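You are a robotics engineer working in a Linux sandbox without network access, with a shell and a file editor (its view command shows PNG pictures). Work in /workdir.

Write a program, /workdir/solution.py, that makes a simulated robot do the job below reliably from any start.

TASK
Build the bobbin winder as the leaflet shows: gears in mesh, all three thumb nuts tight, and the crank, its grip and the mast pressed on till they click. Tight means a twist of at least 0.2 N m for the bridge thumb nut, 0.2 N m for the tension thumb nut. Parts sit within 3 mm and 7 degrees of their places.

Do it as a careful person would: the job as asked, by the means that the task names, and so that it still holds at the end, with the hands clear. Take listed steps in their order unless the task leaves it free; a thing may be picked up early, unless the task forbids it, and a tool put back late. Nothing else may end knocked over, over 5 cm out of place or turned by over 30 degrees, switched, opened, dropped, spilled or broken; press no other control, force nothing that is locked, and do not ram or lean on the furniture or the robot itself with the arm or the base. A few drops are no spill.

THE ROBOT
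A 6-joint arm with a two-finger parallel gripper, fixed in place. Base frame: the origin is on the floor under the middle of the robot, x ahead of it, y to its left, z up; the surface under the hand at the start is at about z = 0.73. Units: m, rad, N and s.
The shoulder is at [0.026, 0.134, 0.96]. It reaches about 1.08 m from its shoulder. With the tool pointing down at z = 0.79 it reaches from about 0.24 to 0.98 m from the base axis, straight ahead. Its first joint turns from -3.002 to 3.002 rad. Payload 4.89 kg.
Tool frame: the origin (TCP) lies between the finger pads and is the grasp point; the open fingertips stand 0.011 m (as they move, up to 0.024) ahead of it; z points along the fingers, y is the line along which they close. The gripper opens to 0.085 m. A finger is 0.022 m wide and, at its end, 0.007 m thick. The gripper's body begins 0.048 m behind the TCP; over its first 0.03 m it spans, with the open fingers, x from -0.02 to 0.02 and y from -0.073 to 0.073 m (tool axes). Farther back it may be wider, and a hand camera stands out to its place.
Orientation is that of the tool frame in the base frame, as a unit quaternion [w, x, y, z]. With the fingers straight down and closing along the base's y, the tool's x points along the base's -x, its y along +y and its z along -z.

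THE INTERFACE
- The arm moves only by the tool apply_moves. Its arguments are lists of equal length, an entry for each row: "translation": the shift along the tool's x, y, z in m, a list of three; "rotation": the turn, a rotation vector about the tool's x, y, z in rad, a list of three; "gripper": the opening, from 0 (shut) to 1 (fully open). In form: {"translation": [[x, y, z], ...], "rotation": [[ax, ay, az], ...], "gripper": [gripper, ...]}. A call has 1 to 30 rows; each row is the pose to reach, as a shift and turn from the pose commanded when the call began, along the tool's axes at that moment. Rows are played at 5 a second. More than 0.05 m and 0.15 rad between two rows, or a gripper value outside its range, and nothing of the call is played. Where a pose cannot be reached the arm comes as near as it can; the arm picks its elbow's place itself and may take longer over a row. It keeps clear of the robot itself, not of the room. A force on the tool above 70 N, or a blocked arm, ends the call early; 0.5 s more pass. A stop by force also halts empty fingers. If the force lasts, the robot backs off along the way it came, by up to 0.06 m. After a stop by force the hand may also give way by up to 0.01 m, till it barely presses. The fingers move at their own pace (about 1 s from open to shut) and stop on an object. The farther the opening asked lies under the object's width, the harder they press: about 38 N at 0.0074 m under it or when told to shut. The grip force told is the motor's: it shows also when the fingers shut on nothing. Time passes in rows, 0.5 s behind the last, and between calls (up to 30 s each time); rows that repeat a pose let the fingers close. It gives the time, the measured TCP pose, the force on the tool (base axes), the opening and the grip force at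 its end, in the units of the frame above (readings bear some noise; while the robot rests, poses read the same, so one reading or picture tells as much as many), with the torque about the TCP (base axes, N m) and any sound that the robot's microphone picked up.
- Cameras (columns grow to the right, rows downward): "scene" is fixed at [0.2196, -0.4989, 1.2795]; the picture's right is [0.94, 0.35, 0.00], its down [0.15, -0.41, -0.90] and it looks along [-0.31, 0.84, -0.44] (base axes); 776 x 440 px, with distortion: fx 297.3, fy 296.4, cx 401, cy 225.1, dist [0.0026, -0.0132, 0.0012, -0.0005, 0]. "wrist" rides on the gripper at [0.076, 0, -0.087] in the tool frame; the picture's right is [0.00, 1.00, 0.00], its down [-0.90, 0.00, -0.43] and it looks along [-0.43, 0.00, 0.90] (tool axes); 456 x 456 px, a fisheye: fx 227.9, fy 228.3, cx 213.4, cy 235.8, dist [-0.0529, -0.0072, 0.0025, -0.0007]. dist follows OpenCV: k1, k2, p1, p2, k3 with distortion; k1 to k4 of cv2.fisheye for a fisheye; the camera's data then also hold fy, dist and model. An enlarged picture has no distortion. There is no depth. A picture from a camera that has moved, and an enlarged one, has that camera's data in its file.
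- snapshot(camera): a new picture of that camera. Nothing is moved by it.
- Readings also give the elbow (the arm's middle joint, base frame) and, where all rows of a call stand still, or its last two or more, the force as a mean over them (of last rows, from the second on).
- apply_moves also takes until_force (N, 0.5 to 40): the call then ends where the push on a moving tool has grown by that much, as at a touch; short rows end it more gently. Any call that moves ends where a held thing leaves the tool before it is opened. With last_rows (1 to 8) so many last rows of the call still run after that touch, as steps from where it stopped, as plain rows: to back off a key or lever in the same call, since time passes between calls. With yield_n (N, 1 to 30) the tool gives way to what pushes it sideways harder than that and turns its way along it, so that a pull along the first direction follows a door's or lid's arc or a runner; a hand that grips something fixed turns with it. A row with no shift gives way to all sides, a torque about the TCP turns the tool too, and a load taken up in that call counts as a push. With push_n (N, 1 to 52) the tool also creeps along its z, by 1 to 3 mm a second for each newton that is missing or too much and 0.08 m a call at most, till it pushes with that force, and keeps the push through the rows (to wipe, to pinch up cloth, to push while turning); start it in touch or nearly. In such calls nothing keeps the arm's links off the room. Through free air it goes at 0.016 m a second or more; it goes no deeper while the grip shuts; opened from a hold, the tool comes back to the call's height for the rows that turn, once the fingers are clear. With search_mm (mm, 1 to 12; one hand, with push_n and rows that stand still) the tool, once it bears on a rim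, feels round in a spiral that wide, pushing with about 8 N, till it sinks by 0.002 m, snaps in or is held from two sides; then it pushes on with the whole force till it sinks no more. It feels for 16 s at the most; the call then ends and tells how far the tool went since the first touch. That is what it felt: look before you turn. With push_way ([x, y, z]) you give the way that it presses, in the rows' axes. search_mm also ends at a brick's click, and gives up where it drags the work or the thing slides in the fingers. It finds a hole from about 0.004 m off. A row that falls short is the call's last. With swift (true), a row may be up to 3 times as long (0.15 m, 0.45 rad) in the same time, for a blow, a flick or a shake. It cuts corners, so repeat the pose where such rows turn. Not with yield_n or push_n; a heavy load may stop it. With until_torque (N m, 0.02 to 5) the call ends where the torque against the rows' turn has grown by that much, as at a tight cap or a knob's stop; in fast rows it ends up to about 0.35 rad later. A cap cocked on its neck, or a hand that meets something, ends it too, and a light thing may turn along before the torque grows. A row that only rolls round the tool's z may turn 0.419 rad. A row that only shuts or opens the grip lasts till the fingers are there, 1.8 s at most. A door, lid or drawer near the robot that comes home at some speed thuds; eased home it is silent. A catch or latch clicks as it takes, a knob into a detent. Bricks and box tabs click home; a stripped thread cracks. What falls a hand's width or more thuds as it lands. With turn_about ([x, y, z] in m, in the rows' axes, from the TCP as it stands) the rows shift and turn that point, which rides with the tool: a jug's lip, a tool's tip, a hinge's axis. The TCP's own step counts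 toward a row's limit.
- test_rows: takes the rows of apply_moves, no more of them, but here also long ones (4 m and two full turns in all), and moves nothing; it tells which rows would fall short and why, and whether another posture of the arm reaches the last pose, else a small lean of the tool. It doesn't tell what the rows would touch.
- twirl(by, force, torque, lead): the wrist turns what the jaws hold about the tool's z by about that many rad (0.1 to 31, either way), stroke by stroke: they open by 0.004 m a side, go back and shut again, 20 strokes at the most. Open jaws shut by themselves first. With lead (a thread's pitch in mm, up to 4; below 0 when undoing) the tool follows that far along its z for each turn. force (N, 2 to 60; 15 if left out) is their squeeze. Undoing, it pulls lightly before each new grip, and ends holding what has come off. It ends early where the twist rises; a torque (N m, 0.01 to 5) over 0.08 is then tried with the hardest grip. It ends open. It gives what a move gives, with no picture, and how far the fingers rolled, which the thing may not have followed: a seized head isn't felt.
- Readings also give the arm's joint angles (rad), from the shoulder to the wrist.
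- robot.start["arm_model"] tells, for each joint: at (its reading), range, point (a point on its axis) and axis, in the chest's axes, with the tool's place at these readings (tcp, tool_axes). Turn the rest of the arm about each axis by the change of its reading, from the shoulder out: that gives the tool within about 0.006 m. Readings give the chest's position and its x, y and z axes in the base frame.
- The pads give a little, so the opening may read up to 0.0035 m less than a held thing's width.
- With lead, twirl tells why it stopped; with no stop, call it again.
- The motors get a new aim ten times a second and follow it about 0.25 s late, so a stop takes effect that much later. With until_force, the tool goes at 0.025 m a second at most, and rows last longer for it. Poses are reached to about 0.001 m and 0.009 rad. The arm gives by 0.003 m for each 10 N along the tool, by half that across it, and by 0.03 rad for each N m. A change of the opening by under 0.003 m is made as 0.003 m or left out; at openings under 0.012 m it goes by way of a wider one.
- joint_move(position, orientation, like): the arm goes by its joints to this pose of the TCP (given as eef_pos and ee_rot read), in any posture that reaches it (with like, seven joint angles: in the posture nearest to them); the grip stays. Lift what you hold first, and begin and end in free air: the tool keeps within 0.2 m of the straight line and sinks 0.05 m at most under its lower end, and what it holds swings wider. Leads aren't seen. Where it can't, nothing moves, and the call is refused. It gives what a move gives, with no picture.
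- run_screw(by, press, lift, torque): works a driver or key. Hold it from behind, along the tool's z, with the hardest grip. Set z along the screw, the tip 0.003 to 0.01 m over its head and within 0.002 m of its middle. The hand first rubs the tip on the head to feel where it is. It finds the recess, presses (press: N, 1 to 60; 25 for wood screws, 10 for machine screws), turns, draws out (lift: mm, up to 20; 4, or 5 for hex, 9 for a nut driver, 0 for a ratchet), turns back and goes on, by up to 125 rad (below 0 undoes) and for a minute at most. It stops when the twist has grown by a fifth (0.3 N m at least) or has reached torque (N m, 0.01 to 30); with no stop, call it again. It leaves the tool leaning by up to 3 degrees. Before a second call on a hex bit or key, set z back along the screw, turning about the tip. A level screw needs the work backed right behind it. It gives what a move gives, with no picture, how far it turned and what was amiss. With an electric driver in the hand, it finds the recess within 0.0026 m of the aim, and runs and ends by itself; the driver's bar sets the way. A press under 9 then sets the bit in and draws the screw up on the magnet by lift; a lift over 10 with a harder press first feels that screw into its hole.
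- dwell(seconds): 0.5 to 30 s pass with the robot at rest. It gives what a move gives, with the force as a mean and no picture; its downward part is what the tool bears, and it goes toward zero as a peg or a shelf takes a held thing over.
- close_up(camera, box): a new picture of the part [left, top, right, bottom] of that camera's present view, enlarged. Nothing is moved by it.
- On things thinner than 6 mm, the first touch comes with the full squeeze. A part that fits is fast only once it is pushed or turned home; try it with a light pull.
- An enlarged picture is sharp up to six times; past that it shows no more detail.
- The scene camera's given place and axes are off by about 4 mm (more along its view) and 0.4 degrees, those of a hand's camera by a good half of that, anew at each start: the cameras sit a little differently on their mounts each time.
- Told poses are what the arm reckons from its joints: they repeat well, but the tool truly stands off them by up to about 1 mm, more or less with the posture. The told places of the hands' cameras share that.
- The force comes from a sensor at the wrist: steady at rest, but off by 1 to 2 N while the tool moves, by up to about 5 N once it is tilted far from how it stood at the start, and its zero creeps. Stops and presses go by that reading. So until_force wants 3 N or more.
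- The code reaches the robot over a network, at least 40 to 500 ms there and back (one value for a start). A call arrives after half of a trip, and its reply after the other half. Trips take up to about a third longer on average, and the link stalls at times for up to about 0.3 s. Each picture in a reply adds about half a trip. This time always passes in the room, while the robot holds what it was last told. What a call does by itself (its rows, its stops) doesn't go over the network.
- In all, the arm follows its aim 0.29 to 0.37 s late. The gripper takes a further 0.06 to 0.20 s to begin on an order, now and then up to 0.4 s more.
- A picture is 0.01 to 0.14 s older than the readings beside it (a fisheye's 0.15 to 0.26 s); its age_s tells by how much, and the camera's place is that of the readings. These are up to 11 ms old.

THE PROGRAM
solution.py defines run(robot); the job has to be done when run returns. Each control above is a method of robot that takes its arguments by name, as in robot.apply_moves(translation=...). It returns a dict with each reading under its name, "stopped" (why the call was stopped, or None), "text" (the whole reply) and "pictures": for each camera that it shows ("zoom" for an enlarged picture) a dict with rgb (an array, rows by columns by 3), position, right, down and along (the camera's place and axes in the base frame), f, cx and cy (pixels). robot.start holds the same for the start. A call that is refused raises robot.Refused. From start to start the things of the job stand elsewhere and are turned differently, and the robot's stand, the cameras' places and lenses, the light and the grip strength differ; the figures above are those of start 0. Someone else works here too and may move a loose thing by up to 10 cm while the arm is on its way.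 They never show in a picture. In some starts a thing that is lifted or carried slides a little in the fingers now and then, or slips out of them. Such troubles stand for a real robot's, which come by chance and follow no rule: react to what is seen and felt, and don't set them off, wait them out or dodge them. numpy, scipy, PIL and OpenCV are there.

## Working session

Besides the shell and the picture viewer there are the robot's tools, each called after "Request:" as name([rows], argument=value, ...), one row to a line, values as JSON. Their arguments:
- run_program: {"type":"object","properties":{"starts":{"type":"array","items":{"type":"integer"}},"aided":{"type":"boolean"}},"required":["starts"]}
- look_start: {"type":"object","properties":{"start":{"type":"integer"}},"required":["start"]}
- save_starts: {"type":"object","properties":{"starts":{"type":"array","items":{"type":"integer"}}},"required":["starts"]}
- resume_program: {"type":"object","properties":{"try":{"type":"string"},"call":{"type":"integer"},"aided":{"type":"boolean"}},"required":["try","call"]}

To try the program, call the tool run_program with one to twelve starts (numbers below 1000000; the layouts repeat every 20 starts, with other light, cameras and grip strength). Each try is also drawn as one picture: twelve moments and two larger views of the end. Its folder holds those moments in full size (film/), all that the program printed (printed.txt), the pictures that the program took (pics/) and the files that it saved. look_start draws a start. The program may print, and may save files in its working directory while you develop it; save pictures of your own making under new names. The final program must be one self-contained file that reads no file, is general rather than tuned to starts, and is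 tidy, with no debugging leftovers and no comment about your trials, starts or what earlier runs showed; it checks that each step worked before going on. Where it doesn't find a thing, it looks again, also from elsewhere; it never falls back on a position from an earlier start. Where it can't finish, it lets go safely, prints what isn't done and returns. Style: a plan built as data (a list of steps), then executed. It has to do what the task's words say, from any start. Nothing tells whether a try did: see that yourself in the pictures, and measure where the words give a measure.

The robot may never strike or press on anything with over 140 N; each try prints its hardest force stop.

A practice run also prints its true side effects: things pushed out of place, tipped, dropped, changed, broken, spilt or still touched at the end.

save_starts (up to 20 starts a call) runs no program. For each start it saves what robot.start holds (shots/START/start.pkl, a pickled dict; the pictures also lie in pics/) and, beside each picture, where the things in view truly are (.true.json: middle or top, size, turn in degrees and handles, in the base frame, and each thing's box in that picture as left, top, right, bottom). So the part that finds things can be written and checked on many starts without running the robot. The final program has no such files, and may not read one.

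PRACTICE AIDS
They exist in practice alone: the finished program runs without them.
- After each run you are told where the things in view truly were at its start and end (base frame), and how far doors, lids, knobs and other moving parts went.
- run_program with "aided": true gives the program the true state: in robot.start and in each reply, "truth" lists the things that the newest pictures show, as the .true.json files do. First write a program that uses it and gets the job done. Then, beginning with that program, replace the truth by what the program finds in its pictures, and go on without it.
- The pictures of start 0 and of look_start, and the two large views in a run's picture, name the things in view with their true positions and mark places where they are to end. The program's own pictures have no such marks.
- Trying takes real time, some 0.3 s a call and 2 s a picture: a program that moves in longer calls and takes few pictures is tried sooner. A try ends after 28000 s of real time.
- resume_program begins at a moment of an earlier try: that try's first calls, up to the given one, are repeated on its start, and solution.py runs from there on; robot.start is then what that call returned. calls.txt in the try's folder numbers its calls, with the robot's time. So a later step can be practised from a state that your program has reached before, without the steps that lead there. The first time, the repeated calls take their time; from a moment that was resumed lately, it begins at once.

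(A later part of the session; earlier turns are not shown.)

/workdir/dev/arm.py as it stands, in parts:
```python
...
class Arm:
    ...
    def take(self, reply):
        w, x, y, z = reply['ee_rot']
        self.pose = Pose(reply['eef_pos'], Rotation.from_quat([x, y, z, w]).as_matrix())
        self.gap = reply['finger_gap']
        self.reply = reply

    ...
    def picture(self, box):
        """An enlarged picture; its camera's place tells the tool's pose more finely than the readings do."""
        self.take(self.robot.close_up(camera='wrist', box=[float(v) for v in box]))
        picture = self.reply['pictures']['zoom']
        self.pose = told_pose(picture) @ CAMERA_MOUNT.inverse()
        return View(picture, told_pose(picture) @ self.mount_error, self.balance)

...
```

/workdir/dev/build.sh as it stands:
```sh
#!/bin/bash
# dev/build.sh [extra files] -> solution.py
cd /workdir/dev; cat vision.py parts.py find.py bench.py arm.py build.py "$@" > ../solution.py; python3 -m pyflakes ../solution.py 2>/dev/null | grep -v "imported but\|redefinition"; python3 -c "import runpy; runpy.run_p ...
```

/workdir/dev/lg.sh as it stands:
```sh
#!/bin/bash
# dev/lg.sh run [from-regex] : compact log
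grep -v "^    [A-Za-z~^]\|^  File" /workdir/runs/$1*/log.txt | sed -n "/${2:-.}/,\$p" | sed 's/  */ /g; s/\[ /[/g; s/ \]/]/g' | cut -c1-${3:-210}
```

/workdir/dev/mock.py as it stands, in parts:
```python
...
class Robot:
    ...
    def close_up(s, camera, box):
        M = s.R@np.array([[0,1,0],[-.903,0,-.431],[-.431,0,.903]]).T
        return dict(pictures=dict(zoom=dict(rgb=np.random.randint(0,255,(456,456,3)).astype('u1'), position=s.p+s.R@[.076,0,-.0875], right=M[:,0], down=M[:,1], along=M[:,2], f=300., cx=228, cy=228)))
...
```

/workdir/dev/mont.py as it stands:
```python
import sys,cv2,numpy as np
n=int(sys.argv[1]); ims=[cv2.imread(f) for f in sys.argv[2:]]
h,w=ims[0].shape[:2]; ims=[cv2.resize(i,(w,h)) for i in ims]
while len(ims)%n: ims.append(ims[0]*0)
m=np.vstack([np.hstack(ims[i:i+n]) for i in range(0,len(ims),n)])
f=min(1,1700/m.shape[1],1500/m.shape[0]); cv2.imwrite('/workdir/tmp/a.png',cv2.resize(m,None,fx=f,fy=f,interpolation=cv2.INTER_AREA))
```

Request:
run_program(starts=[0,2,3])

```text
start 0: the program ran to its end; ended at 9 s after 4 calls; force stops 0; side effects: none; picture: runs/015_start0/film.png
truly, at the start (base frame, m): winder base middle [0.403, 0.361, 0.765], turned 82.0 degrees; large gear middle [0.733, 0.154, 0.762], turned -16.0 degrees; middle gear middle [0.571, 0.105, 0.748], turned -119.0 degrees; spindle gear middle [0.664, 0.103, 0.755], turned -45.0 degrees; bridge spacer middle [0.531, 0.23, 0.737], turned -24.0 degrees; bridge spacer middle [0.444, 0.146, 0.737], turned -52.0 degrees; gear bridge middle [0.564, 0.186, 0.748], turned 45.0 degrees; bare steel bobbin middle [0.203, 0.564, 0.743], turned -44.0 degrees; tension disc middle [0.153, 0.52, 0.747], turned -46.0 degrees; tension disc middle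 [0.203, 0.468, 0.747], turned -46.0 degrees; tension felt middle [0.102, 0.571, 0.747], turned -46.0 degrees; tension spring middle [0.082, 0.479, 0.744], turned 119.0 degrees; cone holder middle [0.159, 0.61, 0.753], turned -46.0 degrees; small thread cone middle [0.339, 0.746, 0.769], turned 59.0 degrees; bridge thumb nut middle [0.649, 0.017, 0.744], turned 13.0 degrees; bridge thumb nut middle [0.243, 0.514, 0.744], turned -94.0 degrees
truly, at the end (base frame, m): winder base middle [0.403, 0.361, 0.765], turned 82.0 degrees; large gear middle [0.733, 0.154, 0.762], turned -16.0 degrees; middle gear middle [0.571, 0.105, 0.748], turned -119.0 degrees; spindle gear middle [0.664, 0.103, 0.755], turned -45.0 degrees; bridge spacer middle [0.531, 0.23, 0.737], turned -24.0 degrees; bridge spacer middle [0.444, 0.146, 0.737], turned -52.0 degrees; gear bridge middle [0.564, 0.186, 0.748], turned 45.0 degrees; bare steel bobbin middle [0.203, 0.564, 0.743], turned -44.0 degrees; tension disc middle [0.153, 0.52, 0.747], turned -46.0 degrees; tension disc middle [0.203, 0.468, 0.747], turned -46.0 degrees; tension felt middle [0.102, 0.571, 0.747], turned -46.0 degrees; tension spring middle [0.082, 0.479, 0.744], turned 119.0 degrees; cone holder middle [0.159, 0.61, 0.753], turned -46.0 degrees; small thread cone middle [0.339, 0.746, 0.769], turned 59.0 degrees; bridge thumb nut middle [0.649, 0.017, 0.744], turned 13.0 degrees; bridge thumb nut middle [0.243, 0.514, 0.744], turned -94.0 degrees
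e "solution.py", line 983, in take
    w, x, y, z = reply['ee_rot']
                 ~~~~~^^^^^^^^^^
KeyError: 'ee_rot'

start 2: the program ran to its end; ended at 10 s after 4 calls; force stops 0; side effects: none; picture: runs/015_start2/film.png
truly, at the start (base frame, m): winder base middle [0.436, 0.374, 0.765], turned 74.0 degrees; large gear middle [0.724, 0.219, 0.762], turned -43.0 degrees; middle gear middle [0.639, 0.117, 0.748], turned -112.0 degrees; spindle gear middle [0.695, 0.098, 0.755], turned -126.0 degrees; bridge spacer middle [0.571, 0.277, 0.737], turned -145.0 degrees; bridge spacer middle [0.53, 0.112, 0.744], turned 169.0 degrees; gear bridge middle [0.605, 0.215, 0.748], turned 47.0 degrees; bare steel bobbin middle [0.263, 0.557, 0.743], turned 87.0 degrees; tension disc middle [0.196, 0.556, 0.747], turned -45.0 degrees; tension disc middle [0.247, 0.506, 0.747], turned -45.0 degrees; tension felt middle [0.145, 0.607, 0.747], turned -45.0 degrees; tension spring middle [0.291, 0.631, 0.744], turned 35.0 degrees; cone holder middle [0.202, 0.647, 0.753], turned -45.0 degrees; small thread cone middle [0.431, 0.714, 0.769], turned 29.0 degrees; bridge thumb nut middle [0.814, 0.181, 0.744], turned 32.0 degrees; bridge thumb nut middle [0.188, 0.719, 0.74], turned 75.0 degrees
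truly, at the end (base frame, m): winder base middle [0.436, 0.374, 0.765], turned 74.0 degrees; large gear middle [0.724, 0.219, 0.762], turned -43.0 degrees; middle gear middle [0.639, 0.117, 0.748], turned -112.0 degrees; spindle gear middle [0.695, 0.098, 0.755], turned -126.0 degrees; bridge spacer middle [0.571, 0.277, 0.737], turned -145.0 degrees; bridge spacer middle [0.53, 0.112, 0.744], turned 169.0 degrees; gear bridge middle [0.605, 0.215, 0.748], turned 47.0 degrees; bare steel bobbin middle [0.263, 0.557, 0.743], turned 87.0 degrees; tension disc middle [0.196, 0.556, 0.747], turned -45.0 degrees; tension disc middle [0.247, 0.506, 0.747], turned -45.0 degrees; tension felt middle [0.145, 0.607, 0.747], turned -45.0 degrees; tension spring middle [0.291, 0.631, 0.744], turned 35.0 degrees; cone holder middle [0.202, 0.647, 0.753], turned -45.0 degrees; small thread cone middle [0.431, 0.714, 0.769], turned 29.0 degrees; bridge thumb nut middle [0.814, 0.181, 0.744], turned 32.0 degrees; bridge thumb nut middle [0.188, 0.719, 0.74], turned 75.0 degrees
e "solution.py", line 983, in take
    w, x, y, z = reply['ee_rot']
                 ~~~~~^^^^^^^^^^
KeyError: 'ee_rot'

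start 3: the program ran to its end; ended at 9 s after 4 calls; force stops 0; side effects: none; picture: runs/015_start3/film.png
truly, at the start (base frame, m): winder base middle [0.376, 0.397, 0.765], turned 145.0 degrees; large gear middle [0.705, 0.238, 0.762], turned -63.0 degrees; middle gear middle [0.606, 0.215, 0.748], turned -42.0 degrees; spindle gear middle [0.654, 0.172, 0.755], turned -42.0 degrees; bridge spacer middle [0.558, 0.175, 0.744], turned -42.0 degrees; bridge spacer middle [0.6, 0.138, 0.744], turned -42.0 degrees; gear bridge middle [0.549, 0.25, 0.748], turned 48.0 degrees; bare steel bobbin middle [0.03, 0.594, 0.743], turned -115.0 degrees; tension disc middle [0.161, 0.592, 0.747], turned -45.0 degrees; tension disc middle [0.211, 0.541, 0.747], turned -45.0 degrees; tension felt middle [0.11, 0.643, 0.747], turned -45.0 degrees; tension spring middle [0.186, 0.786, 0.737], turned 91.0 degrees; cone holder middle [0.196, 0.651, 0.753], turned -94.0 degrees; small thread cone middle [0.325, 0.752, 0.769], turned -1.0 degrees; bridge thumb nut middle [0.602, 0.067, 0.744], turned 75.0 degrees; bridge thumb nut middle [0.113, 0.556, 0.744], turned 112.0 degrees
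truly, at the end (base frame, m): winder base middle [0.376, 0.397, 0.765], turned 145.0 degrees; large gear middle [0.705, 0.238, 0.762], turned -63.0 degrees; middle gear middle [0.606, 0.215, 0.748], turned -42.0 degrees; spindle gear middle [0.654, 0.172, 0.755], turned -42.0 degrees; bridge spacer middle [0.558, 0.175, 0.744], turned -42.0 degrees; bridge spacer middle [0.6, 0.138, 0.744], turned -42.0 degrees; gear bridge middle [0.549, 0.25, 0.748], turned 48.0 degrees; bare steel bobbin middle [0.03, 0.594, 0.743], turned -115.0 degrees; tension disc middle [0.161, 0.592, 0.747], turned -45.0 degrees; tension disc middle [0.211, 0.541, 0.747], turned -45.0 degrees; tension felt middle [0.11, 0.643, 0.747], turned -45.0 degrees; tension spring middle [0.186, 0.786, 0.737], turned 91.0 degrees; cone holder middle [0.196, 0.651, 0.753], turned -94.0 degrees; small thread cone middle [0.325, 0.752, 0.769], turned -1.0 degrees; bridge thumb nut middle [0.602, 0.067, 0.744], turned 75.0 degrees; bridge thumb nut middle [0.113, 0.556, 0.744], turned 112.0 degrees
e "solution.py", line 983, in take
    w, x, y, z = reply['ee_rot']
                 ~~~~~^^^^^^^^^^
KeyError: 'ee_rot'
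```

```bash
cd /workdir && python3 - <<'EOF'
s=open('dev/arm.py').read()
s=s.replace('''        self.take(self.robot.close_up(camera='wrist', box=[float(v) for v in box]))
        picture = self.reply['pictures']['zoom']
''','''        picture = self.robot.close_up(camera='wrist', box=[float(v) for v in box])['pictures']['zoom']
''')
open('dev/arm.py','w').write(s)
EOF
dev/build.sh debug.py
```

```text
(no output)
```

Request:
run_program(starts=[2])

```text
start 2: the program ran to its end; ended at 334 s after 144 calls; force stops 0; side effects: none; picture: runs/016_start2/film.png
truly, at the start (base frame, m): winder base middle [0.436, 0.374, 0.765], turned 74.0 degrees; large gear middle [0.724, 0.219, 0.762], turned -43.0 degrees; middle gear middle [0.639, 0.117, 0.748], turned -112.0 degrees; spindle gear middle [0.695, 0.098, 0.755], turned -126.0 degrees; bridge spacer middle [0.571, 0.277, 0.737], turned -145.0 degrees; bridge spacer middle [0.53, 0.112, 0.744], turned 169.0 degrees; gear bridge middle [0.605, 0.215, 0.748], turned 47.0 degrees; bare steel bobbin middle [0.263, 0.557, 0.743], turned 87.0 degrees; tension disc middle [0.196, 0.556, 0.747], turned -45.0 degrees; tension disc middle [0.247, 0.506, 0.747], turned -45.0 degrees; tension felt middle [0.145, 0.607, 0.747], turned -45.0 degrees; tension spring middle [0.291, 0.631, 0.744], turned 35.0 degrees; cone holder middle [0.202, 0.647, 0.753], turned -45.0 degrees; small thread cone middle [0.431, 0.714, 0.769], turned 29.0 degrees; bridge thumb nut middle [0.814, 0.181, 0.744], turned 32.0 degrees; bridge thumb nut middle [0.188, 0.719, 0.74], turned 75.0 degrees
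truly, at the end (base frame, m): winder base middle [0.436, 0.374, 0.765], turned 74.0 degrees; large gear middle [0.456, 0.444, 0.772], turned 23.0 degrees; middle gear middle [0.441, 0.391, 0.758], turned -85.0 degrees; spindle gear middle [0.433, 0.363, 0.765], turned -75.0 degrees; bridge spacer middle [0.425, 0.33, 0.753], turned 148.0 degrees; bridge spacer middle [0.589, 0.15, 0.744], turned 113.0 degrees; gear bridge middle [0.605, 0.215, 0.748], turned 47.0 degrees; bare steel bobbin middle [0.263, 0.557, 0.743], turned 87.0 degrees; tension disc middle [0.196, 0.556, 0.747], turned -45.0 degrees; tension disc middle [0.247, 0.506, 0.747], turned -45.0 degrees; cone holder middle [0.202, 0.647, 0.753], turned -45.0 degrees; small thread cone middle [0.431, 0.714, 0.769], turned 29.0 degrees; bridge thumb nut middle [0.814, 0.181, 0.744], turned 32.0 degrees; winder crank middle [0.58, 0.085, 0.75], turned -43.0 degrees; crank grip middle [0.646, -0.01, 0.747], turned -45.0 degrees; thread mast middle [0.334, 0.639, 0.798], turned -45.0 degrees
right spacer there is no room to mount the right spacer
right spacer there is no room to mount the right spacer
right spacer there is no room to mount the right spacer
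```

```bash
cd /workdir; dev/lg.sh 016 | head -90; python3 dev/mont.py 2 runs/016_start2/o00[12]*
```

```text
rough base [438.22 378.09 746.] yaw 74.4 tilt 0.0
mount [-0.55 -1.84 -2.08] [0.29 -0.27 -1.51] base [436.66 376.16 746.] yaw 74.5 tilt 0.0
 #24 t 54.8 z 1068.9 gap 85.1 gf 0.1 F [0.2 -0.7 -1.6] Tz 0.01 
stock bridge 0.80; cone holder 0.89; middle gear 0.88; thread mast 0.65; large gear 0.70; spindle gear 0.80; crank 0.70; tension disc 0.87; tension disc 0.84; spring 0.75; bobbin 0.72; felt 0.60; thread cone 0.
== spindle gear t=66.9 real 76
 grasp [694.88 97.99 737.] yaw -6.3 tilt 0.1 sc 0.80 cost 0.09 gap 24 pitch 0 roll -0.21 [0. 0. 35.46]
 inspect o003 d [0.02 -0.34 0.] rot [-0.06 0.02 -0.02] sup [0.71] z 737.0
 grasp [694.46 98.25 737.] yaw -6.4 tilt 0.1 sc 0.80 cost 0.09 gap 24 pitch 0 roll -0.21 [0. 0. 35.46]
 inspect o004 d [0.16 -0.12 0.07] rot [0.04 0.03 -0.01] sup [0.66, 0.77] z 737.1
 #49 t 111.0 z 772.0 gap 13.2 gf 32.4 F [-0.1 -0.1 -0.6] Tz 0.0 
 fit_held o006 d [0.3 0.19 0.] rot [0.01 -0. -1.16] sup [0.75] z 737.1
 sight_base o007 d [0.04 0.14 -0.] rot [-0. 0. 0.02] sup [0.62] z 746.0
 fit_held o008 d [0.27 -0.1 0.] rot [0. -0. -0.11] sup [0.75] z 773.5
 #55 until_force=8 yield_n=2 t 124.9 z 782.2 gap 13.2 gf 32.9 F [0.3 0. -0.7] Tz 0.01 STOP: stopped in row 21: touch 
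 left 0.91 side [0.32 0.21]
 #56 t 126.8 z 782.2 gap 23.5 gf 0.1 F [0.1 0. -0.8] Tz 0.01 
 sight_mounted o009 d [0.14 -0.15 1.05] rot [0.15 0.14 0.48] sup [0.78] z 747.6
== large gear t=128.9 real 116
 grasp [724. 218.59 737.] yaw 7.4 tilt 0.3 sc 0.70 cost 0.07 gap 31 pitch 0 roll 0.14 [0. 0. 36.76]
 inspect o010 d [0.25 0.13 0.] rot [-0.04 -0.07 -0.08] sup [0.81] z 737.0
 grasp [723.8 218.62 737.] yaw 7.3 tilt 0.2 sc 0.70 cost 0.07 gap 31 pitch 0 roll 0.14 [0. 0. 36.76]
 inspect o011 d [0.07 -0.06 0.12] rot [-0.15 -0.05 0.02] sup [0.78, 0.73] z 737.1
 #64 t 145.8 z 773.3 gap 19.9 gf 30.9 F [0.4 -0.9 -0.2] Tz 0.02 
 fit_held o013 d [-0.05 -0.1 0.] rot [0.01 0.02 0.03] sup [0.65] z 737.1
 sight_base o014 d [0.09 0.23 -0.] rot [-0. 0. -0.] sup [0.78] z 746.0
 fit_held o015 d [0.18 -0.24 -0.] rot [-0.03 -0.01 0.47] sup [0.25] z 782.8
 #70 until_force=8 yield_n=2 t 161.2 z 783.1 gap 19.6 gf 30.1 F [-1.2 -1.1 6.6] Tz 0.02 
 left 0.58 side [-1.18 0.92]
 #71 t 163.5 z 783.1 gap 30.8 gf 0.1 F [0.2 -0.3 -0.5] Tz 0.0 
 sight_mounted o016 d [0.46 0.11 0.72] rot [-0.07 0.02 -2.93] sup [0.66] z 747.2
== middle gear t=165.7 real 149
 grasp [639.03 117.26 737.] yaw 17.7 tilt 0.0 sc 0.88 cost 0.07 gap 25 pitch 0 roll 0.81 [0. 0. 36.45]
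 inspect o017 d [-0.01 0.18 -0.] rot [-0.01 -0.02 -0.07] sup [0.87] z 737.0
 grasp [638.93 117.34 737.] yaw 17.7 tilt 0.1 sc 0.88 cost 0.07 gap 25 pitch 0 roll 0.81 [0. 0. 36.45]
 inspect o018 d [0.03 0.01 0.04] rot [-0.02 0. -0.01] sup [0.87, 0.83] z 737.0
 #79 t 180.0 z 773.7 gap 14.8 gf 32.3 F [0. -0.2 -0.8] Tz 0.0 
 fit_held o020 d [0.1 -0.07 0.] rot [-0. 0.02 -0.03] sup [0.78] z 737.0
 sight_base o021 d [-0.1 -0.02 -0.] rot [-0. 0. 0.02] sup [0.79] z 746.0
 fit_held o022 d [-0.13 -0.08 0.] rot [0. 0.02 -0.04] sup [0.73] z 776.4
 #85 until_force=8 yield_n=2 t 194.9 z 783.7 gap 14.8 gf 33.2 F [-0.1 0. -0.5] Tz 0.01 STOP: stopped in row 23: touch 
 left 0.54 side [0.51 -0.1]
 #86 t 196.8 z 783.6 gap 24.9 gf 0.0 F [-0.3 -0.1 -1.1] Tz 0.01 
 sight_mounted o023 d [0.15 -0.01 0.55] rot [-0.05 0.15 0.21] sup [0.81] z 747.1
== left spacer t=198.7 real 182
 grasp [571.47 276.94 730.] yaw 4.3 tilt 0.0 sc 0.47 cost 0.56 gap 26 pitch 0 roll 2.09 [0. 0. 27.92]
 inspect o024 d [0.24 0.05 0.] rot [0. 0. 0.] sup [0.82] z 730.0
 grasp [571.26 277.59 730.] yaw 4.3 tilt 0.0 sc 0.47 cost 0.44 gap 26 pitch 0 roll 2.09 [0. 0. 27.92]
 inspect o025 d [-0.26 0.06 0.06] rot [0.01 0.02 0.] sup [0.69, 0.89] z 730.1
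 #94 t 213.3 z 758.1 gap 15.7 gf 32.2 F [-0.4 -0.6 -1.1] Tz 0.01 
 fit_held o027 d [-0.14 -0.12 0.] rot [-0. -0. 0.] sup [0.95] z 730.1
 sight_base o028 d [-0.05 0.11 0.] rot [-0. 0. 0.04] sup [0.65] z 746.0
 fit_held o029 d [0.22 -0.1 0.] rot [-0. -0. 0.] sup [0.87] z 794.0
 #100 until_force=8 yield_n=2 t 229.3 z 778.4 gap 15.7 gf 32.3 F [-0.1 -0.2 -0.4] Tz 0.01 
 #101 until_force=8 yield_n=2 t 231.6 z 774.0 gap 15.7 gf 32.5 F [0.5 -0.9 0.2] Tz 0.03 STOP: stopped in row 5: touch 
 left 0.11 side [0.83 0.23]
 #102 t 233.6 z 774.0 gap 25.5 gf 0.0 F [0.7 -0.9 -0.6] Tz 0.03 
 sight_mounted o030 d [0.25 -0.07 0.68] rot [0.08 0.36 0.] sup [0.68] z 746.7
== right spacer t=235.5 real 214
 grasp [529.78 111.85 737.] yaw -0.6 tilt 0.0 sc 0.43 cost 1.50 gap 26 pitch 0 roll 0.31 [0. 0. 27.92]
 inspect o031 d [-0.51 -0.18 -0.] rot [0. -0. 0.] sup [0.58] z 737.0
 grasp [530.22 112.26 737.] yaw -0.6 tilt 0.0 sc 0.43 cost 1.51 gap 26 pitch 0 roll 0.31 [0. 0. 27.92]
 inspect o032 d [-0.06 -0.1 -0.04] rot [-0.02 0.01 0.] sup [0.55, 0.86] z 737.0
 #110 t 254.3 z 764.8 gap 14.8 gf 25.6 F [0.3 -0.2 0.1] Tz 0.01 
 fit_held o034 d [0.18 -0.03 -0.] rot [-0. 0. 0.] sup [0.93] z 737.0
TROUBLE there is no room to mount the right spacer
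 set down
 #115 until_force=4 t 268.2 z 764.6 gap 14.8 gf 25.3 F [0.3 -0.3 -0.1] Tz 0.02 STOP: stopped in row 17: touch 
 #116 t 270.0 z 764.6 gap 26.0 gf 0.0 F [-0.1 -0.2 -0.4] Tz 0.01 
== right spacer t=272.0 real 248
 grasp [588.75 150.2 737.] yaw -60.0 tilt 0.0 sc 0.45 cost 0.94 gap 26 pitch 0 roll -0.82 [0. 0. 27.92]
 inspect o035 d [-0.22 0.03 0.] rot [0. 0. 0.] sup [0.64] z 737.0
 grasp [588.43 150.13 737.] yaw -60.0 tilt 0.0 sc 0.45 cost 0.98 gap 26 pitch 0 roll -0.82 [0. 0. 27.92]
 inspect o036 d [0.15 -0.12 0.07] rot [-0.02 -0.02 -0.] sup [0.58, 0.65] z 737.1
 #123 t 286.1 z 764.6 gap 14.8 gf 29.3 F [-0.3 0.2 -0.6] Tz 0.01 
 fit_held o038 d [0.3 0.06 -0.] rot [0. -0. 0.01] sup [0.93] z 737.1
TROUBLE there is no room to mount the right spacer
 set down
 #128 until_force=4 t 298.1 z 764.5 gap 14.8 gf 28.8 F [0.3 -0.3 -0.3] Tz 0.02 STOP: stopped in row 18: touch 
 #129 t 300.2 z 764.5 gap 26.0 gf 0.0 F [0.2 -0.5 -0.8] Tz 0.01 
== right spacer t=302.1 real 273
 grasp [589.63 150.07 737.] yaw -60.0 tilt 0.0 sc 0.45 cost 0.86 gap 26 pitch 0 roll -0.82 [0. 0. 27.92]
 inspect o039 d [-0.34 -0.02 0.] rot [0. 0. 0.] sup [0.57] z 737.0
 grasp [589.54 149.95 737.] yaw -60.0 tilt 0.0 sc 0.45 cost 0.87 gap 26 pitch 0 roll -0.82 [0. 0. 27.92]
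 inspect o040 d [0. -0.12 0.05] rot [-0.02 0.01 -0.] sup [0.54, 0.74] z 737.1
 #136 t 315.4 z 764.9 gap 14.8 gf 25.0 F [-0.8 -0.7 -1.5] Tz -0.01 
 fit_held o042 d [0.18 0.17 -0.] rot [0. 0. 0.] sup [0.92] z 737.1
TROUBLE there is no room to mount the right spacer
 set down
 #141 until_force=4 t 327.3 z 765.0 gap 14.8 gf 24.9 F [-0.1 -1. -0.4] Tz 0.03 STOP: stopped in row 18: touch 
 #142 t 329.3 z 765.0 gap 26.0 gf 0.0 F [-0.1 -0.8 -0.6] Tz 0.03 
```

```bash
cd /workdir; ls; ls dev runs; wc -l dev/*.py
```

```text
dev
pics
runs
shots
solution.py
start0
tmp
dev:
arm.py
bench.py
build.py
build.sh
debug.py
exp1.py
explib.py
find.py
lg.sh
measure.py
mock.py
mont.py
parts.py
stitch.py
vision.py

runs:
002_start1
003_start0
004_start0
005_start0
006_start0
007_start0
007_start1
008_start0
008_start1
008_start2
008_start3
008_start4
008_start5
008_start6
008_start7
008_start8
008_start9
009_start10
009_start11
009_start12
009_start13
009_start14
009_start15
009_start16
009_start17
009_start18
009_start19
010_start0
010_start9
011_start0
011_start9
012_start0
013_start0
014_start0
015_start0
015_start2
015_start3
016_start2
  184 dev/arm.py
  151 dev/bench.py
  455 dev/build.py
   74 dev/debug.py
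   31 dev/exp1.py
   22 dev/explib.py
  135 dev/find.py
   32 dev/measure.py
   25 dev/mock.py
    6 dev/mont.py
  127 dev/parts.py
   25 dev/stitch.py
  453 dev/vision.py
 1720 total
```

```bash
cd /workdir; cat dev/vision.py
```

```text
from dataclasses import dataclass
from functools import cached_property

import cv2
import numpy as np
from scipy.spatial.transform import Rotation

MM = 0.001
EX, EY, EZ = np.eye(3)


# ----------------------------------------------------------------------------- geometry

def unit(v):
    v = np.asarray(v, float)
    return v / np.maximum(np.linalg.norm(v, axis=-1, keepdims=True), 1e-12)


def turn(vector):
    return Rotation.from_rotvec(vector).as_matrix()


def turn_vector(matrix):
    return Rotation.from_matrix(matrix).as_rotvec()


def wrap(angle, period=2 * np.pi):
    return (angle + period / 2) % period - period / 2


def heading(angle):
    return np.array([np.cos(angle), np.sin(angle), 0.0])


def bearing(v):
    return float(np.arctan2(v[1], v[0]))


def swing(a, b):
    """The smallest turn that takes direction a to direction b."""
    axis = np.cross(a, b)
    return turn(unit(axis) * np.arctan2(np.linalg.norm(axis), np.dot(a, b)))


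class Pose:
    """A rigid frame: origin p and axes R (columns)."""

    def __init__(self, p=(0, 0, 0), R=None):
        self.p = np.array(p, float)
        self.R = np.eye(3) if R is None else np.array(R, float)

    def __matmul__(self, other):
        return Pose(self.p + self.R @ other.p, self.R @ other.R)

    def inverse(self):
        return Pose(-self.R.T @ self.p, self.R.T)

    def at(self, points):
        return np.asarray(points, float) @ self.R.T + self.p

    def local(self, points):
        return (np.asarray(points, float) - self.p) @ self.R

    def shifted(self, by):
        return Pose(self.p + by, self.R)

    @property
    def axis(self):
        return self.R[:, 2]

    @property
    def yaw(self):
        return bearing(self.R[:, 0])

    @property
    def tilt(self):
        return float(np.arccos(np.clip(self.R[2, 2], -1, 1)))


def upright(p, yaw=0.0):
    return Pose(p, turn(EZ * yaw))


# ----------------------------------------------------------------------------- pictures

EDGE_CONTRAST = 3.0     # grey levels per pixel at which an edge counts half


def told_pose(picture):
    axes = np.column_stack([picture['right'], picture['down'], picture['along']])
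    return Pose(picture['position'], Rotation.from_matrix(axes).as_matrix())


def to_pixels(lens, points):
    """Pixels of points given in the camera's frame."""
    x, y, z = points[..., 0], points[..., 1], points[..., 2]
    if lens.get('model') == 'fisheye':
        r = np.maximum(np.hypot(x, y), 1e-9)
        a = np.arctan2(r, z)
        k = lens['dist']
        scale = a * (1 + a ** 2 * (k[0] + a ** 2 * (k[1] + a ** 2 * (k[2] + a ** 2 * k[3])))) / r
        scale = np.where(a < 1.3, scale, 1e3)
    else:
        scale = 1 / np.maximum(z, 1e-6)
    return np.stack([lens['cx'] + lens['f'] * x * scale,
                     lens['cy'] + lens.get('fy', lens['f']) * y * scale], -1)


class View:
    """A picture and the place of its camera."""

    def __init__(self, picture, pose, balance=(1, 1, 1)):
        self.lens = {k: v for k, v in picture.items() if k != 'rgb'}
        self.pose = pose
        glare = np.clip((picture['rgb'].min(2, keepdims=True) - 225.0) / 25, 0, 1)
        image = np.minimum(picture['rgb'] * (glare + (1 - glare) * np.array(balance)), 255)
        self.image = cv2.GaussianBlur(image.astype(np.float32), (0, 0), 0.8)
        self.size = np.array(self.image.shape[1::-1])

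    def pixels(self, points):
        return to_pixels(self.lens, self.pose.local(points))

    def margin(self, pixels):
        return np.minimum(pixels, self.size - 1 - pixels).min(-1)

    def sample(self, pixels):
        flat = pixels.reshape(-1, pixels.shape[-2], 2).astype(np.float32)
        out = cv2.remap(self.image, flat, None, cv2.INTER_LINEAR, borderMode=cv2.BORDER_REPLICATE)
        return out.reshape(pixels.shape[:-1] + (3,))

    def colours(self, points):
        return self.sample(self.pixels(points))

    @cached_property
    def grains(self):
        return {}

    def grain(self, pixels):
        """The edges' directions, as doubled angles, at a coarseness of so many pixels."""
        pixels = max(1, round(pixels))
        if pixels not in self.grains:
            image = cv2.GaussianBlur(self.image, (0, 0), 0.6 * pixels)
            gx, gy = (cv2.Sobel(image, -1, *way) * (pixels / 8) for way in ((1, 0), (0, 1)))
            xx, yy, xy = (gx * gx).mean(2), (gy * gy).mean(2), (gx * gy).mean(2)
            self.grains[pixels] = np.dstack([xx - yy, 2 * xy]) / (xx + yy + (1.5 * EDGE_CONTRAST) ** 2)[..., None]
        return self.grains[pixels]


class TopView(View):
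    """Pictures from one camera place, joined as a camera looking straight down would see them."""

    def __init__(self, views, centre, half, step, yaw=0.0):
        count = int(2 * half / step)
        self.pose = Pose(views[0].pose.p, turn(EZ * yaw) @ np.diag([1.0, -1.0, -1.0]))
        x, y, depth = self.pose.local(centre)
        self.lens = dict(f=depth / step, cx=count / 2 - x / step, cy=count / 2 - y / step)
        self.size = np.array([count, count])
        ground = self.place(np.dstack(np.meshgrid(np.arange(count), np.arange(count))), centre[2])
        total, weights = 0, 0
        for view in views:
            pixels = view.pixels(ground)
            weight = (np.clip(view.margin(pixels), 0, 25) + 1e-4)[..., None]
            total, weights = total + weight * view.sample(pixels), weights + weight
        self.image = (total / weights).astype(np.float32)
        self.covered = weights[..., 0] > 0.5
        self.step = step

    def margin(self, pixels):
        columns, rows = np.moveaxis(np.clip(pixels, 0, self.size - 1).astype(int), -1, 0)
        return np.where(self.covered[rows, columns], super().margin(pixels), -1)

    def standing_out(self, window):
        """The pixels that differ from the median colour of a window (m) round them."""
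        shrink = window / 31 / self.step
        small = cv2.resize(self.image, None, fx=1 / shrink, fy=1 / shrink, interpolation=cv2.INTER_AREA)
        usual = cv2.resize(cv2.medianBlur(small.astype(np.uint8), 31), tuple(self.size)).astype(np.float32)
        change = np.log(self.image + 20) - np.log(usual + 20)
        return self.covered & ((np.abs(change.mean(2)) > 0.17) | (change.std(2) > 0.065))

    def place(self, pixels, z):
        """The points at height z that these pixels show."""
        depth = self.pose.p[2] - z
        flat = (np.asarray(pixels) - (self.lens['cx'], self.lens['cy'])) * depth / self.lens['f']
        return self.pose.at(np.concatenate([flat, np.full(flat.shape[:-1] + (1,), depth)], -1))


@dataclass(frozen=True)
class Colour:
    """Ranges of hue (degrees), saturation and brightness (0 to 1)."""
    hue: tuple = (0, 360)
    saturation: tuple = (0, 1)
    brightness: tuple = (0, 1)

    def mask(self, rgb):
        hsv = cv2.cvtColor(np.atleast_2d(rgb).reshape(-1, 1, 3).astype(np.float32) / 255, cv2.COLOR_RGB2HSV)
        hue, saturation, brightness = hsv.reshape(-1, 3).T
        inside = (((hue - self.hue[0]) % 360 <= self.hue[1] - self.hue[0])
                  & (saturation >= self.saturation[0]) & (saturation <= self.saturation[1])
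                  & (brightness >= self.brightness[0]) & (brightness <= self.brightness[1] + 1e-3))
        return inside.reshape(rgb.shape[:-1])


class Either:
    """Any of several colours."""

    def __init__(self, *colours):
        self.colours = colours

    def mask(self, rgb):
        return np.any([colour.mask(rgb) for colour in self.colours], 0)


# ----------------------------------------------------------------------------- shapes

def circle(radius, z, centre=(0, 0), count=None):
    """Points and tangents of a level circle; sizes in mm, result in m."""
    count = count or int(np.clip(radius * 6, 24, 90))
    a = np.arange(count) * 2 * np.pi / count
    points = np.c_[centre[0] + radius * np.cos(a), centre[1] + radius * np.sin(a), np.full(count, z)]
    return points * MM, np.c_[-np.sin(a), np.cos(a), 0 * a]


def segment(a, b, step=1.5):
    a, b = np.array(a, float), np.array(b, float)
    count = max(1, int(np.linalg.norm(b - a) / step))
    s = (np.arange(count) + 0.5) / count
    return (a + np.outer(s, b - a)) * MM, np.tile(unit(b - a), (count, 1))


def rectangle(x0, x1, half_width, z, step=1.5):
    corners = [(x0, -half_width, z), (x1, -half_width, z), (x1, half_width, z), (x0, half_width, z)]
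    return [segment(corners[i], corners[(i + 1) % 4], step) for i in range(4)]


def teeth(count, z):
    """The outline of a module 2 gear with a tooth along x."""
    flank = [(count - 2.6, 1.4), (count - 0.3, 1.25), (count + 1.8, 0.55)]
    tooth = [(r, -w) for r, w in flank] + flank[::-1]
    corners = [turn(EZ * 2 * np.pi * i / count) @ (r, w, z) for i in range(count) for r, w in tooth]
    return [segment(corners[i - 1], corners[i], 2.0) for i in range(len(corners))]


def turned(*profile, centre=(0, 0)):
    """The cones between the (radius, z) corners of a turned profile."""
    return [(*centre, *a, *b) for a, b in zip(profile, profile[1:]) if b[1] > a[1]]


class Shape:
    """The edges that a thing shows, and the solids that hide some of them (sizes in mm).

    edges: (points, tangents) pairs; cones: (x, y, r0, z0, r1, z1) whose outlines show and which
    hide what lies behind them; drums: the same without an outline; blocks: (low, high) corners.
    """

    def __init__(self, edges=(), cones=(), drums=(), blocks=()):
        self.points, self.tangents = (np.vstack([np.zeros((0, 3))] + [e[i] for e in edges]) for i in (0, 1))
        self.cones = np.array(cones, float).reshape(-1, 6) * MM
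        self.solids = np.vstack([self.cones, np.array(drums, float).reshape(-1, 6) * MM])
        self.blocks = np.array(blocks, float).reshape(-1, 2, 3) * MM

    def outline(self, eye):
        """The edge points, with tangents, that an eye at this place (shape's frame) sees."""
        points, tangents = [self.points], [self.tangents]
        for x, y, r0, z0, r1, z1 in self.cones:
            off = eye[:2] - (x, y)
            ratio = (r0 + (r1 - r0) * (eye[2] - z0) / (z1 - z0)) / max(np.hypot(*off), 1e-9)
            for side in (-1, 1) if abs(ratio) < 0.9 else ():
                way = heading(bearing(off) + side * np.arccos(ratio))
                line = segment((way * r0 + (x, y, z0)) / MM, (way * r1 + (x, y, z1)) / MM)
                points.append(line[0])
                tangents.append(line[1])
        points, tangents = np.vstack(points), np.vstack(tangents)
        seen = ~self.hides(points, eye)
        return points[seen], tangents[seen]

    def hides(self, points, eye, inset=0.25 * MM):
        """Whether the solids lie between these points and the eye."""
        rays = eye - points
        rays = np.where(np.abs(rays) < 1e-9, 1e-9, rays)
        hidden = np.zeros(len(points), bool)
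        for x, y, r0, z0, r1, z1 in self.solids:
            ends = np.sort((np.array([z0 + inset, z1 - inset]) - points[:, 2:]) / rays[:, 2:], 1).clip(0, 1)
            off = points[:, :2] - (x, y)
            near = -(off * rays[:, :2]).sum(1) / (rays[:, :2] ** 2).sum(1)
            for t in (ends[:, 0], ends[:, 1], np.clip(near, ends[:, 0], ends[:, 1])):
                radius = r0 + (r1 - r0) * (points[:, 2] + t * rays[:, 2] - z0) / (z1 - z0)
                inside = np.hypot(*(off + t[:, None] * rays[:, :2]).T) < radius - inset
                hidden |= inside & (ends[:, 1] > ends[:, 0])
        for low, high in self.blocks:
            a, b = (low + inset - points) / rays, (high - inset - points) / rays
            hidden |= np.minimum(a, b).max(1).clip(0, 1) < np.maximum(a, b).min(1).clip(0, 1)
        return hidden

    def distance(self, points):
        """How far these points are from the solids; below 0 inside."""
        gaps = [np.abs(points - (low + high) / 2) - (high - low) / 2 for low, high in self.blocks]
        for x, y, r0, z0, r1, z1 in self.solids:
            outside = np.hypot(points[:, 0] - x, points[:, 1] - y) - np.interp(points[:, 2], (z0, z1), (r0, r1))
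            gaps.append(np.c_[outside, np.abs(points[:, 2] - (z0 + z1) / 2) - (z1 - z0) / 2])
        return np.min([np.linalg.norm(g.clip(0), axis=1) + g.max(1).clip(None, 0) for g in gaps], 0)

    @cached_property
    def bounds(self):
        return self.hull.min(0), self.hull.max(0)

    @cached_property
    def hull(self):
        """Points along the rims and edges of the solids."""
        lines = [circle(r, z, (x, y), int(np.clip(r * 1.5, 8, 40)))
                 for x, y, r0, z0, r1, z1 in self.solids / MM for r, z in ((r0, z0), (r1, z1))]
        for (x0, y0, z0), (x1, y1, z1) in self.blocks / MM:
            corners = [(x0, y0), (x1, y0), (x1, y1), (x0, y1)]
            lines += [segment((*corners[i - 1], z), (*corners[i], z), 4) for i in range(4) for z in (z0, z1)]
        return np.vstack([line[0] for line in lines])


# ----------------------------------------------------------------------------- fitting shapes to pictures

class Trace:
    """A shape's visible edge points in one view, with their normals in the picture."""

    def __init__(self, view, shape, pose, screens=()):
        local, tangents = shape.outline(pose.local(view.pose.p))
        world = pose.at(local)
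        pixels = view.pixels(world)
        along = view.pixels(world + 0.1 * MM * tangents @ pose.R.T) - pixels
        depth = view.pose.local(world)[:, 2]
        keep = (view.margin(pixels) > 3) & (np.linalg.norm(along, axis=1) > 0.03 * MM * view.lens['f'] / depth)
        for solid, where in screens:
            keep &= ~solid.hides(where.local(world), where.local(view.pose.p))
        self.view, self.local, self.pixels = view, local[keep], pixels[keep]
        self.along = unit(along[keep])
        self.normal = self.along[:, ::-1] * (1, -1)
        self.scale = view.lens['f'] / (np.median(depth[keep]) if keep.any() else 1.0)

    def match(self, reach):
        """Finds the picture's edge next to each point; gives its offset (m) and strength."""
        half = int(max(3, np.ceil(reach * self.scale))) + 2
        steps = np.arange(-half, half + 1.0)
        strip = self.pixels[:, None] + steps[None, :, None] * self.normal[:, None]
        before, here, after = (self.view.sample(strip + s * self.along[:, None]) for s in (-1.5, 0, 1.5))
        colours = (before + here + after) / 3
        askew = np.linalg.norm(after - before, axis=2)[:, 2:-2] / (3 * np.sqrt(3))
        slope = np.linalg.norm(colours[:, 2:] - colours[:, :-2], axis=2) / (2 * np.sqrt(3))
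        left, mid, right = slope[:, :-2], slope[:, 1:-1], slope[:, 2:]
        strength = ((mid >= left) & (mid > right)) * mid ** 2 / (mid ** 2 + (2 * askew) ** 2 + EDGE_CONTRAST ** 2)
        merit = strength * mid ** 0.3 * np.exp(-(steps[2:-2] / (half - 1)) ** 2)
        rows, best = np.arange(len(merit)), merit.argmax(1)
        left, mid, right = left[rows, best], mid[rows, best], right[rows, best]
        offset = steps[2:-2][best] + np.clip(0.5 * (right - left) / np.maximum(2 * mid - left - right, 1e-6), -1, 1)
        self.found = self.pixels + offset[:, None] * self.normal
        self.strength = strength[rows, best]
        return offset / self.scale, self.strength

    def linearise(self, pose):
        """Residuals (m), the points, and each residual's gradient by its point's place."""
        world = pose.at(self.local)
        pixels = self.view.pixels(world)
        residual = ((self.found - pixels) * self.normal).sum(1) / self.scale
        moved = self.view.pixels(world[:, None] + 1e-5 * np.eye(3)) - pixels[:, None]
        return residual, world, (moved * self.normal[:, None]).sum(2) / (1e-5 * self.scale)


def robust_weight(residual, width):
    return np.clip(1 - (residual / width) ** 2, 0, None) ** 2


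def support(shape, pose, views, screens=(), within=0.3 * MM):
    """The share of the shape's visible edges that the pictures bear out, with weight on its worst side."""
    shares = []
    for view in views:
        trace = Trace(view, shape, pose, screens)
        if len(trace.local) > 8:
            width = max(within, 0.9 / trace.scale)
            offset, strength = trace.match(2 * width)
            borne = strength * robust_weight(offset, 2 * width)
            outward = trace.normal * np.sign(((trace.pixels - trace.pixels.mean(0)) * trace.normal).sum(1))[:, None]
            sides = [outward @ heading(a)[:2] > 0.6 for a in np.arange(8) * np.pi / 4]
            worst = min([borne[side].mean() for side in sides if side.sum() > 3], default=0)
            shares.append((0.65 * borne.mean() + 0.35 * worst) * min(1, len(borne) / 25))
    return float(np.mean(shares)) if shares else 0.0


def slide_search(shape, pose, view, ways, span, screens=()):
    """Shifts a shape along the ways, within span, to where its edges best meet the picture's.

    Gives how well they meet there, and the pose.
    """
    trace = Trace(view, shape, pose, screens)
    if len(trace.local) < 10:
        return 0.0, pose
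    step = max(0.35 * MM, 1 / trace.scale, span / 40)
    ticks = np.arange(-span, span + step / 2, step)
    shifts = np.stack(np.meshgrid(*[ticks] * len(ways)), -1).reshape(-1, len(ways)) @ np.array(ways)
    every = max(1, len(trace.local) // 110)
    world, n = pose.at(trace.local[::every]), trace.normal[::every]
    pixels = view.pixels(world[None] + shifts[:, None]).astype(np.float32)
    seen = cv2.remap(view.grain(step * trace.scale), pixels, None, cv2.INTER_LINEAR)
    score = (seen[..., 0] * (n[:, 0] ** 2 - n[:, 1] ** 2) + seen[..., 1] * 2 * n[:, 0] * n[:, 1]).mean(1)
    return score.max(), pose.shifted(shifts[score.argmax()])


def refine(shape, pose, views, slack, screens=(), reaches=(1.5, 1.0, 0.6, 0.4), axes=np.eye(3)):
    """Fits a shape's pose to the pictures' edges.

    slack: how far the pose may be off, as three shifts (m) along the axes and three turns (rad) about them.
    """
    start, frame = pose, np.kron(np.eye(2), axes)
    stiffness = frame @ np.diag((0.3 * MM / np.maximum(slack, 1e-7)) ** 2) @ frame.T
    for reach in reaches:
        traces = [t for t in (Trace(v, shape, pose, screens) for v in views) if len(t.local)]
        for trace in traces:
            trace.match(reach * MM)
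        for _ in range(4):
            normal = stiffness.copy()
            pull = -stiffness @ np.r_[pose.p - start.p, turn_vector(pose.R @ start.R.T)]
            for trace in traces:
                residual, world, gradient = trace.linearise(pose)
                rows = np.c_[gradient, np.cross(world - pose.p, gradient)]
                weight = trace.strength * robust_weight(residual, max(reach * MM, 2 / trace.scale))
                normal += rows.T @ (rows * weight[:, None])
                pull += rows.T @ (weight * residual)
            step = np.linalg.solve(normal, pull)
            pose = Pose(pose.p + step[:3], turn(step[3:]) @ pose.R)
    return pose


def calibrate(shape, poses, views, level):
    """Finds how the camera sits askew, from a level shape as it was fitted in each of several views.

    Gives the turn and shift that the views' places lack, and the shape's true pose.
    """
    traces = [Trace(view, shape, pose) for view, pose in zip(views, poses)]
    for trace in traces:
        trace.match(0.5 * MM)
    pose, error, told = upright((*poses[0].p[:2], level), poses[0].yaw), Pose(), [view.pose for view in views]
    for width in (20, 20, 5, 2, 1, 0.7, 0.7):
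        normal = np.diag([0.05] * 3 + [0.02] * 3 + [0.0] * 3)
        pull = -normal @ np.r_[error.p, turn_vector(error.R), 0, 0, 0]
        for trace in traces:
            camera = trace.view.pose
            residual, world, gradient = trace.linearise(pose)
            rows = np.c_[-gradient @ camera.R, -np.cross(world - camera.p, gradient) @ camera.R,
                         gradient[:, :2], np.cross(world - pose.p, gradient)[:, 2]]
            weight = trace.strength * robust_weight(residual, width * MM)
            normal += rows.T @ (rows * weight[:, None])
            pull += rows.T @ (weight * residual)
        step = np.linalg.solve(normal, pull)
        error = error @ Pose(step[:3], turn(step[3:6]))
        pose = upright(pose.p + (*step[6:8], 0), pose.yaw + step[8])
        for view, camera in zip(views, told):
            view.pose = camera @ error
    return error, pose
```

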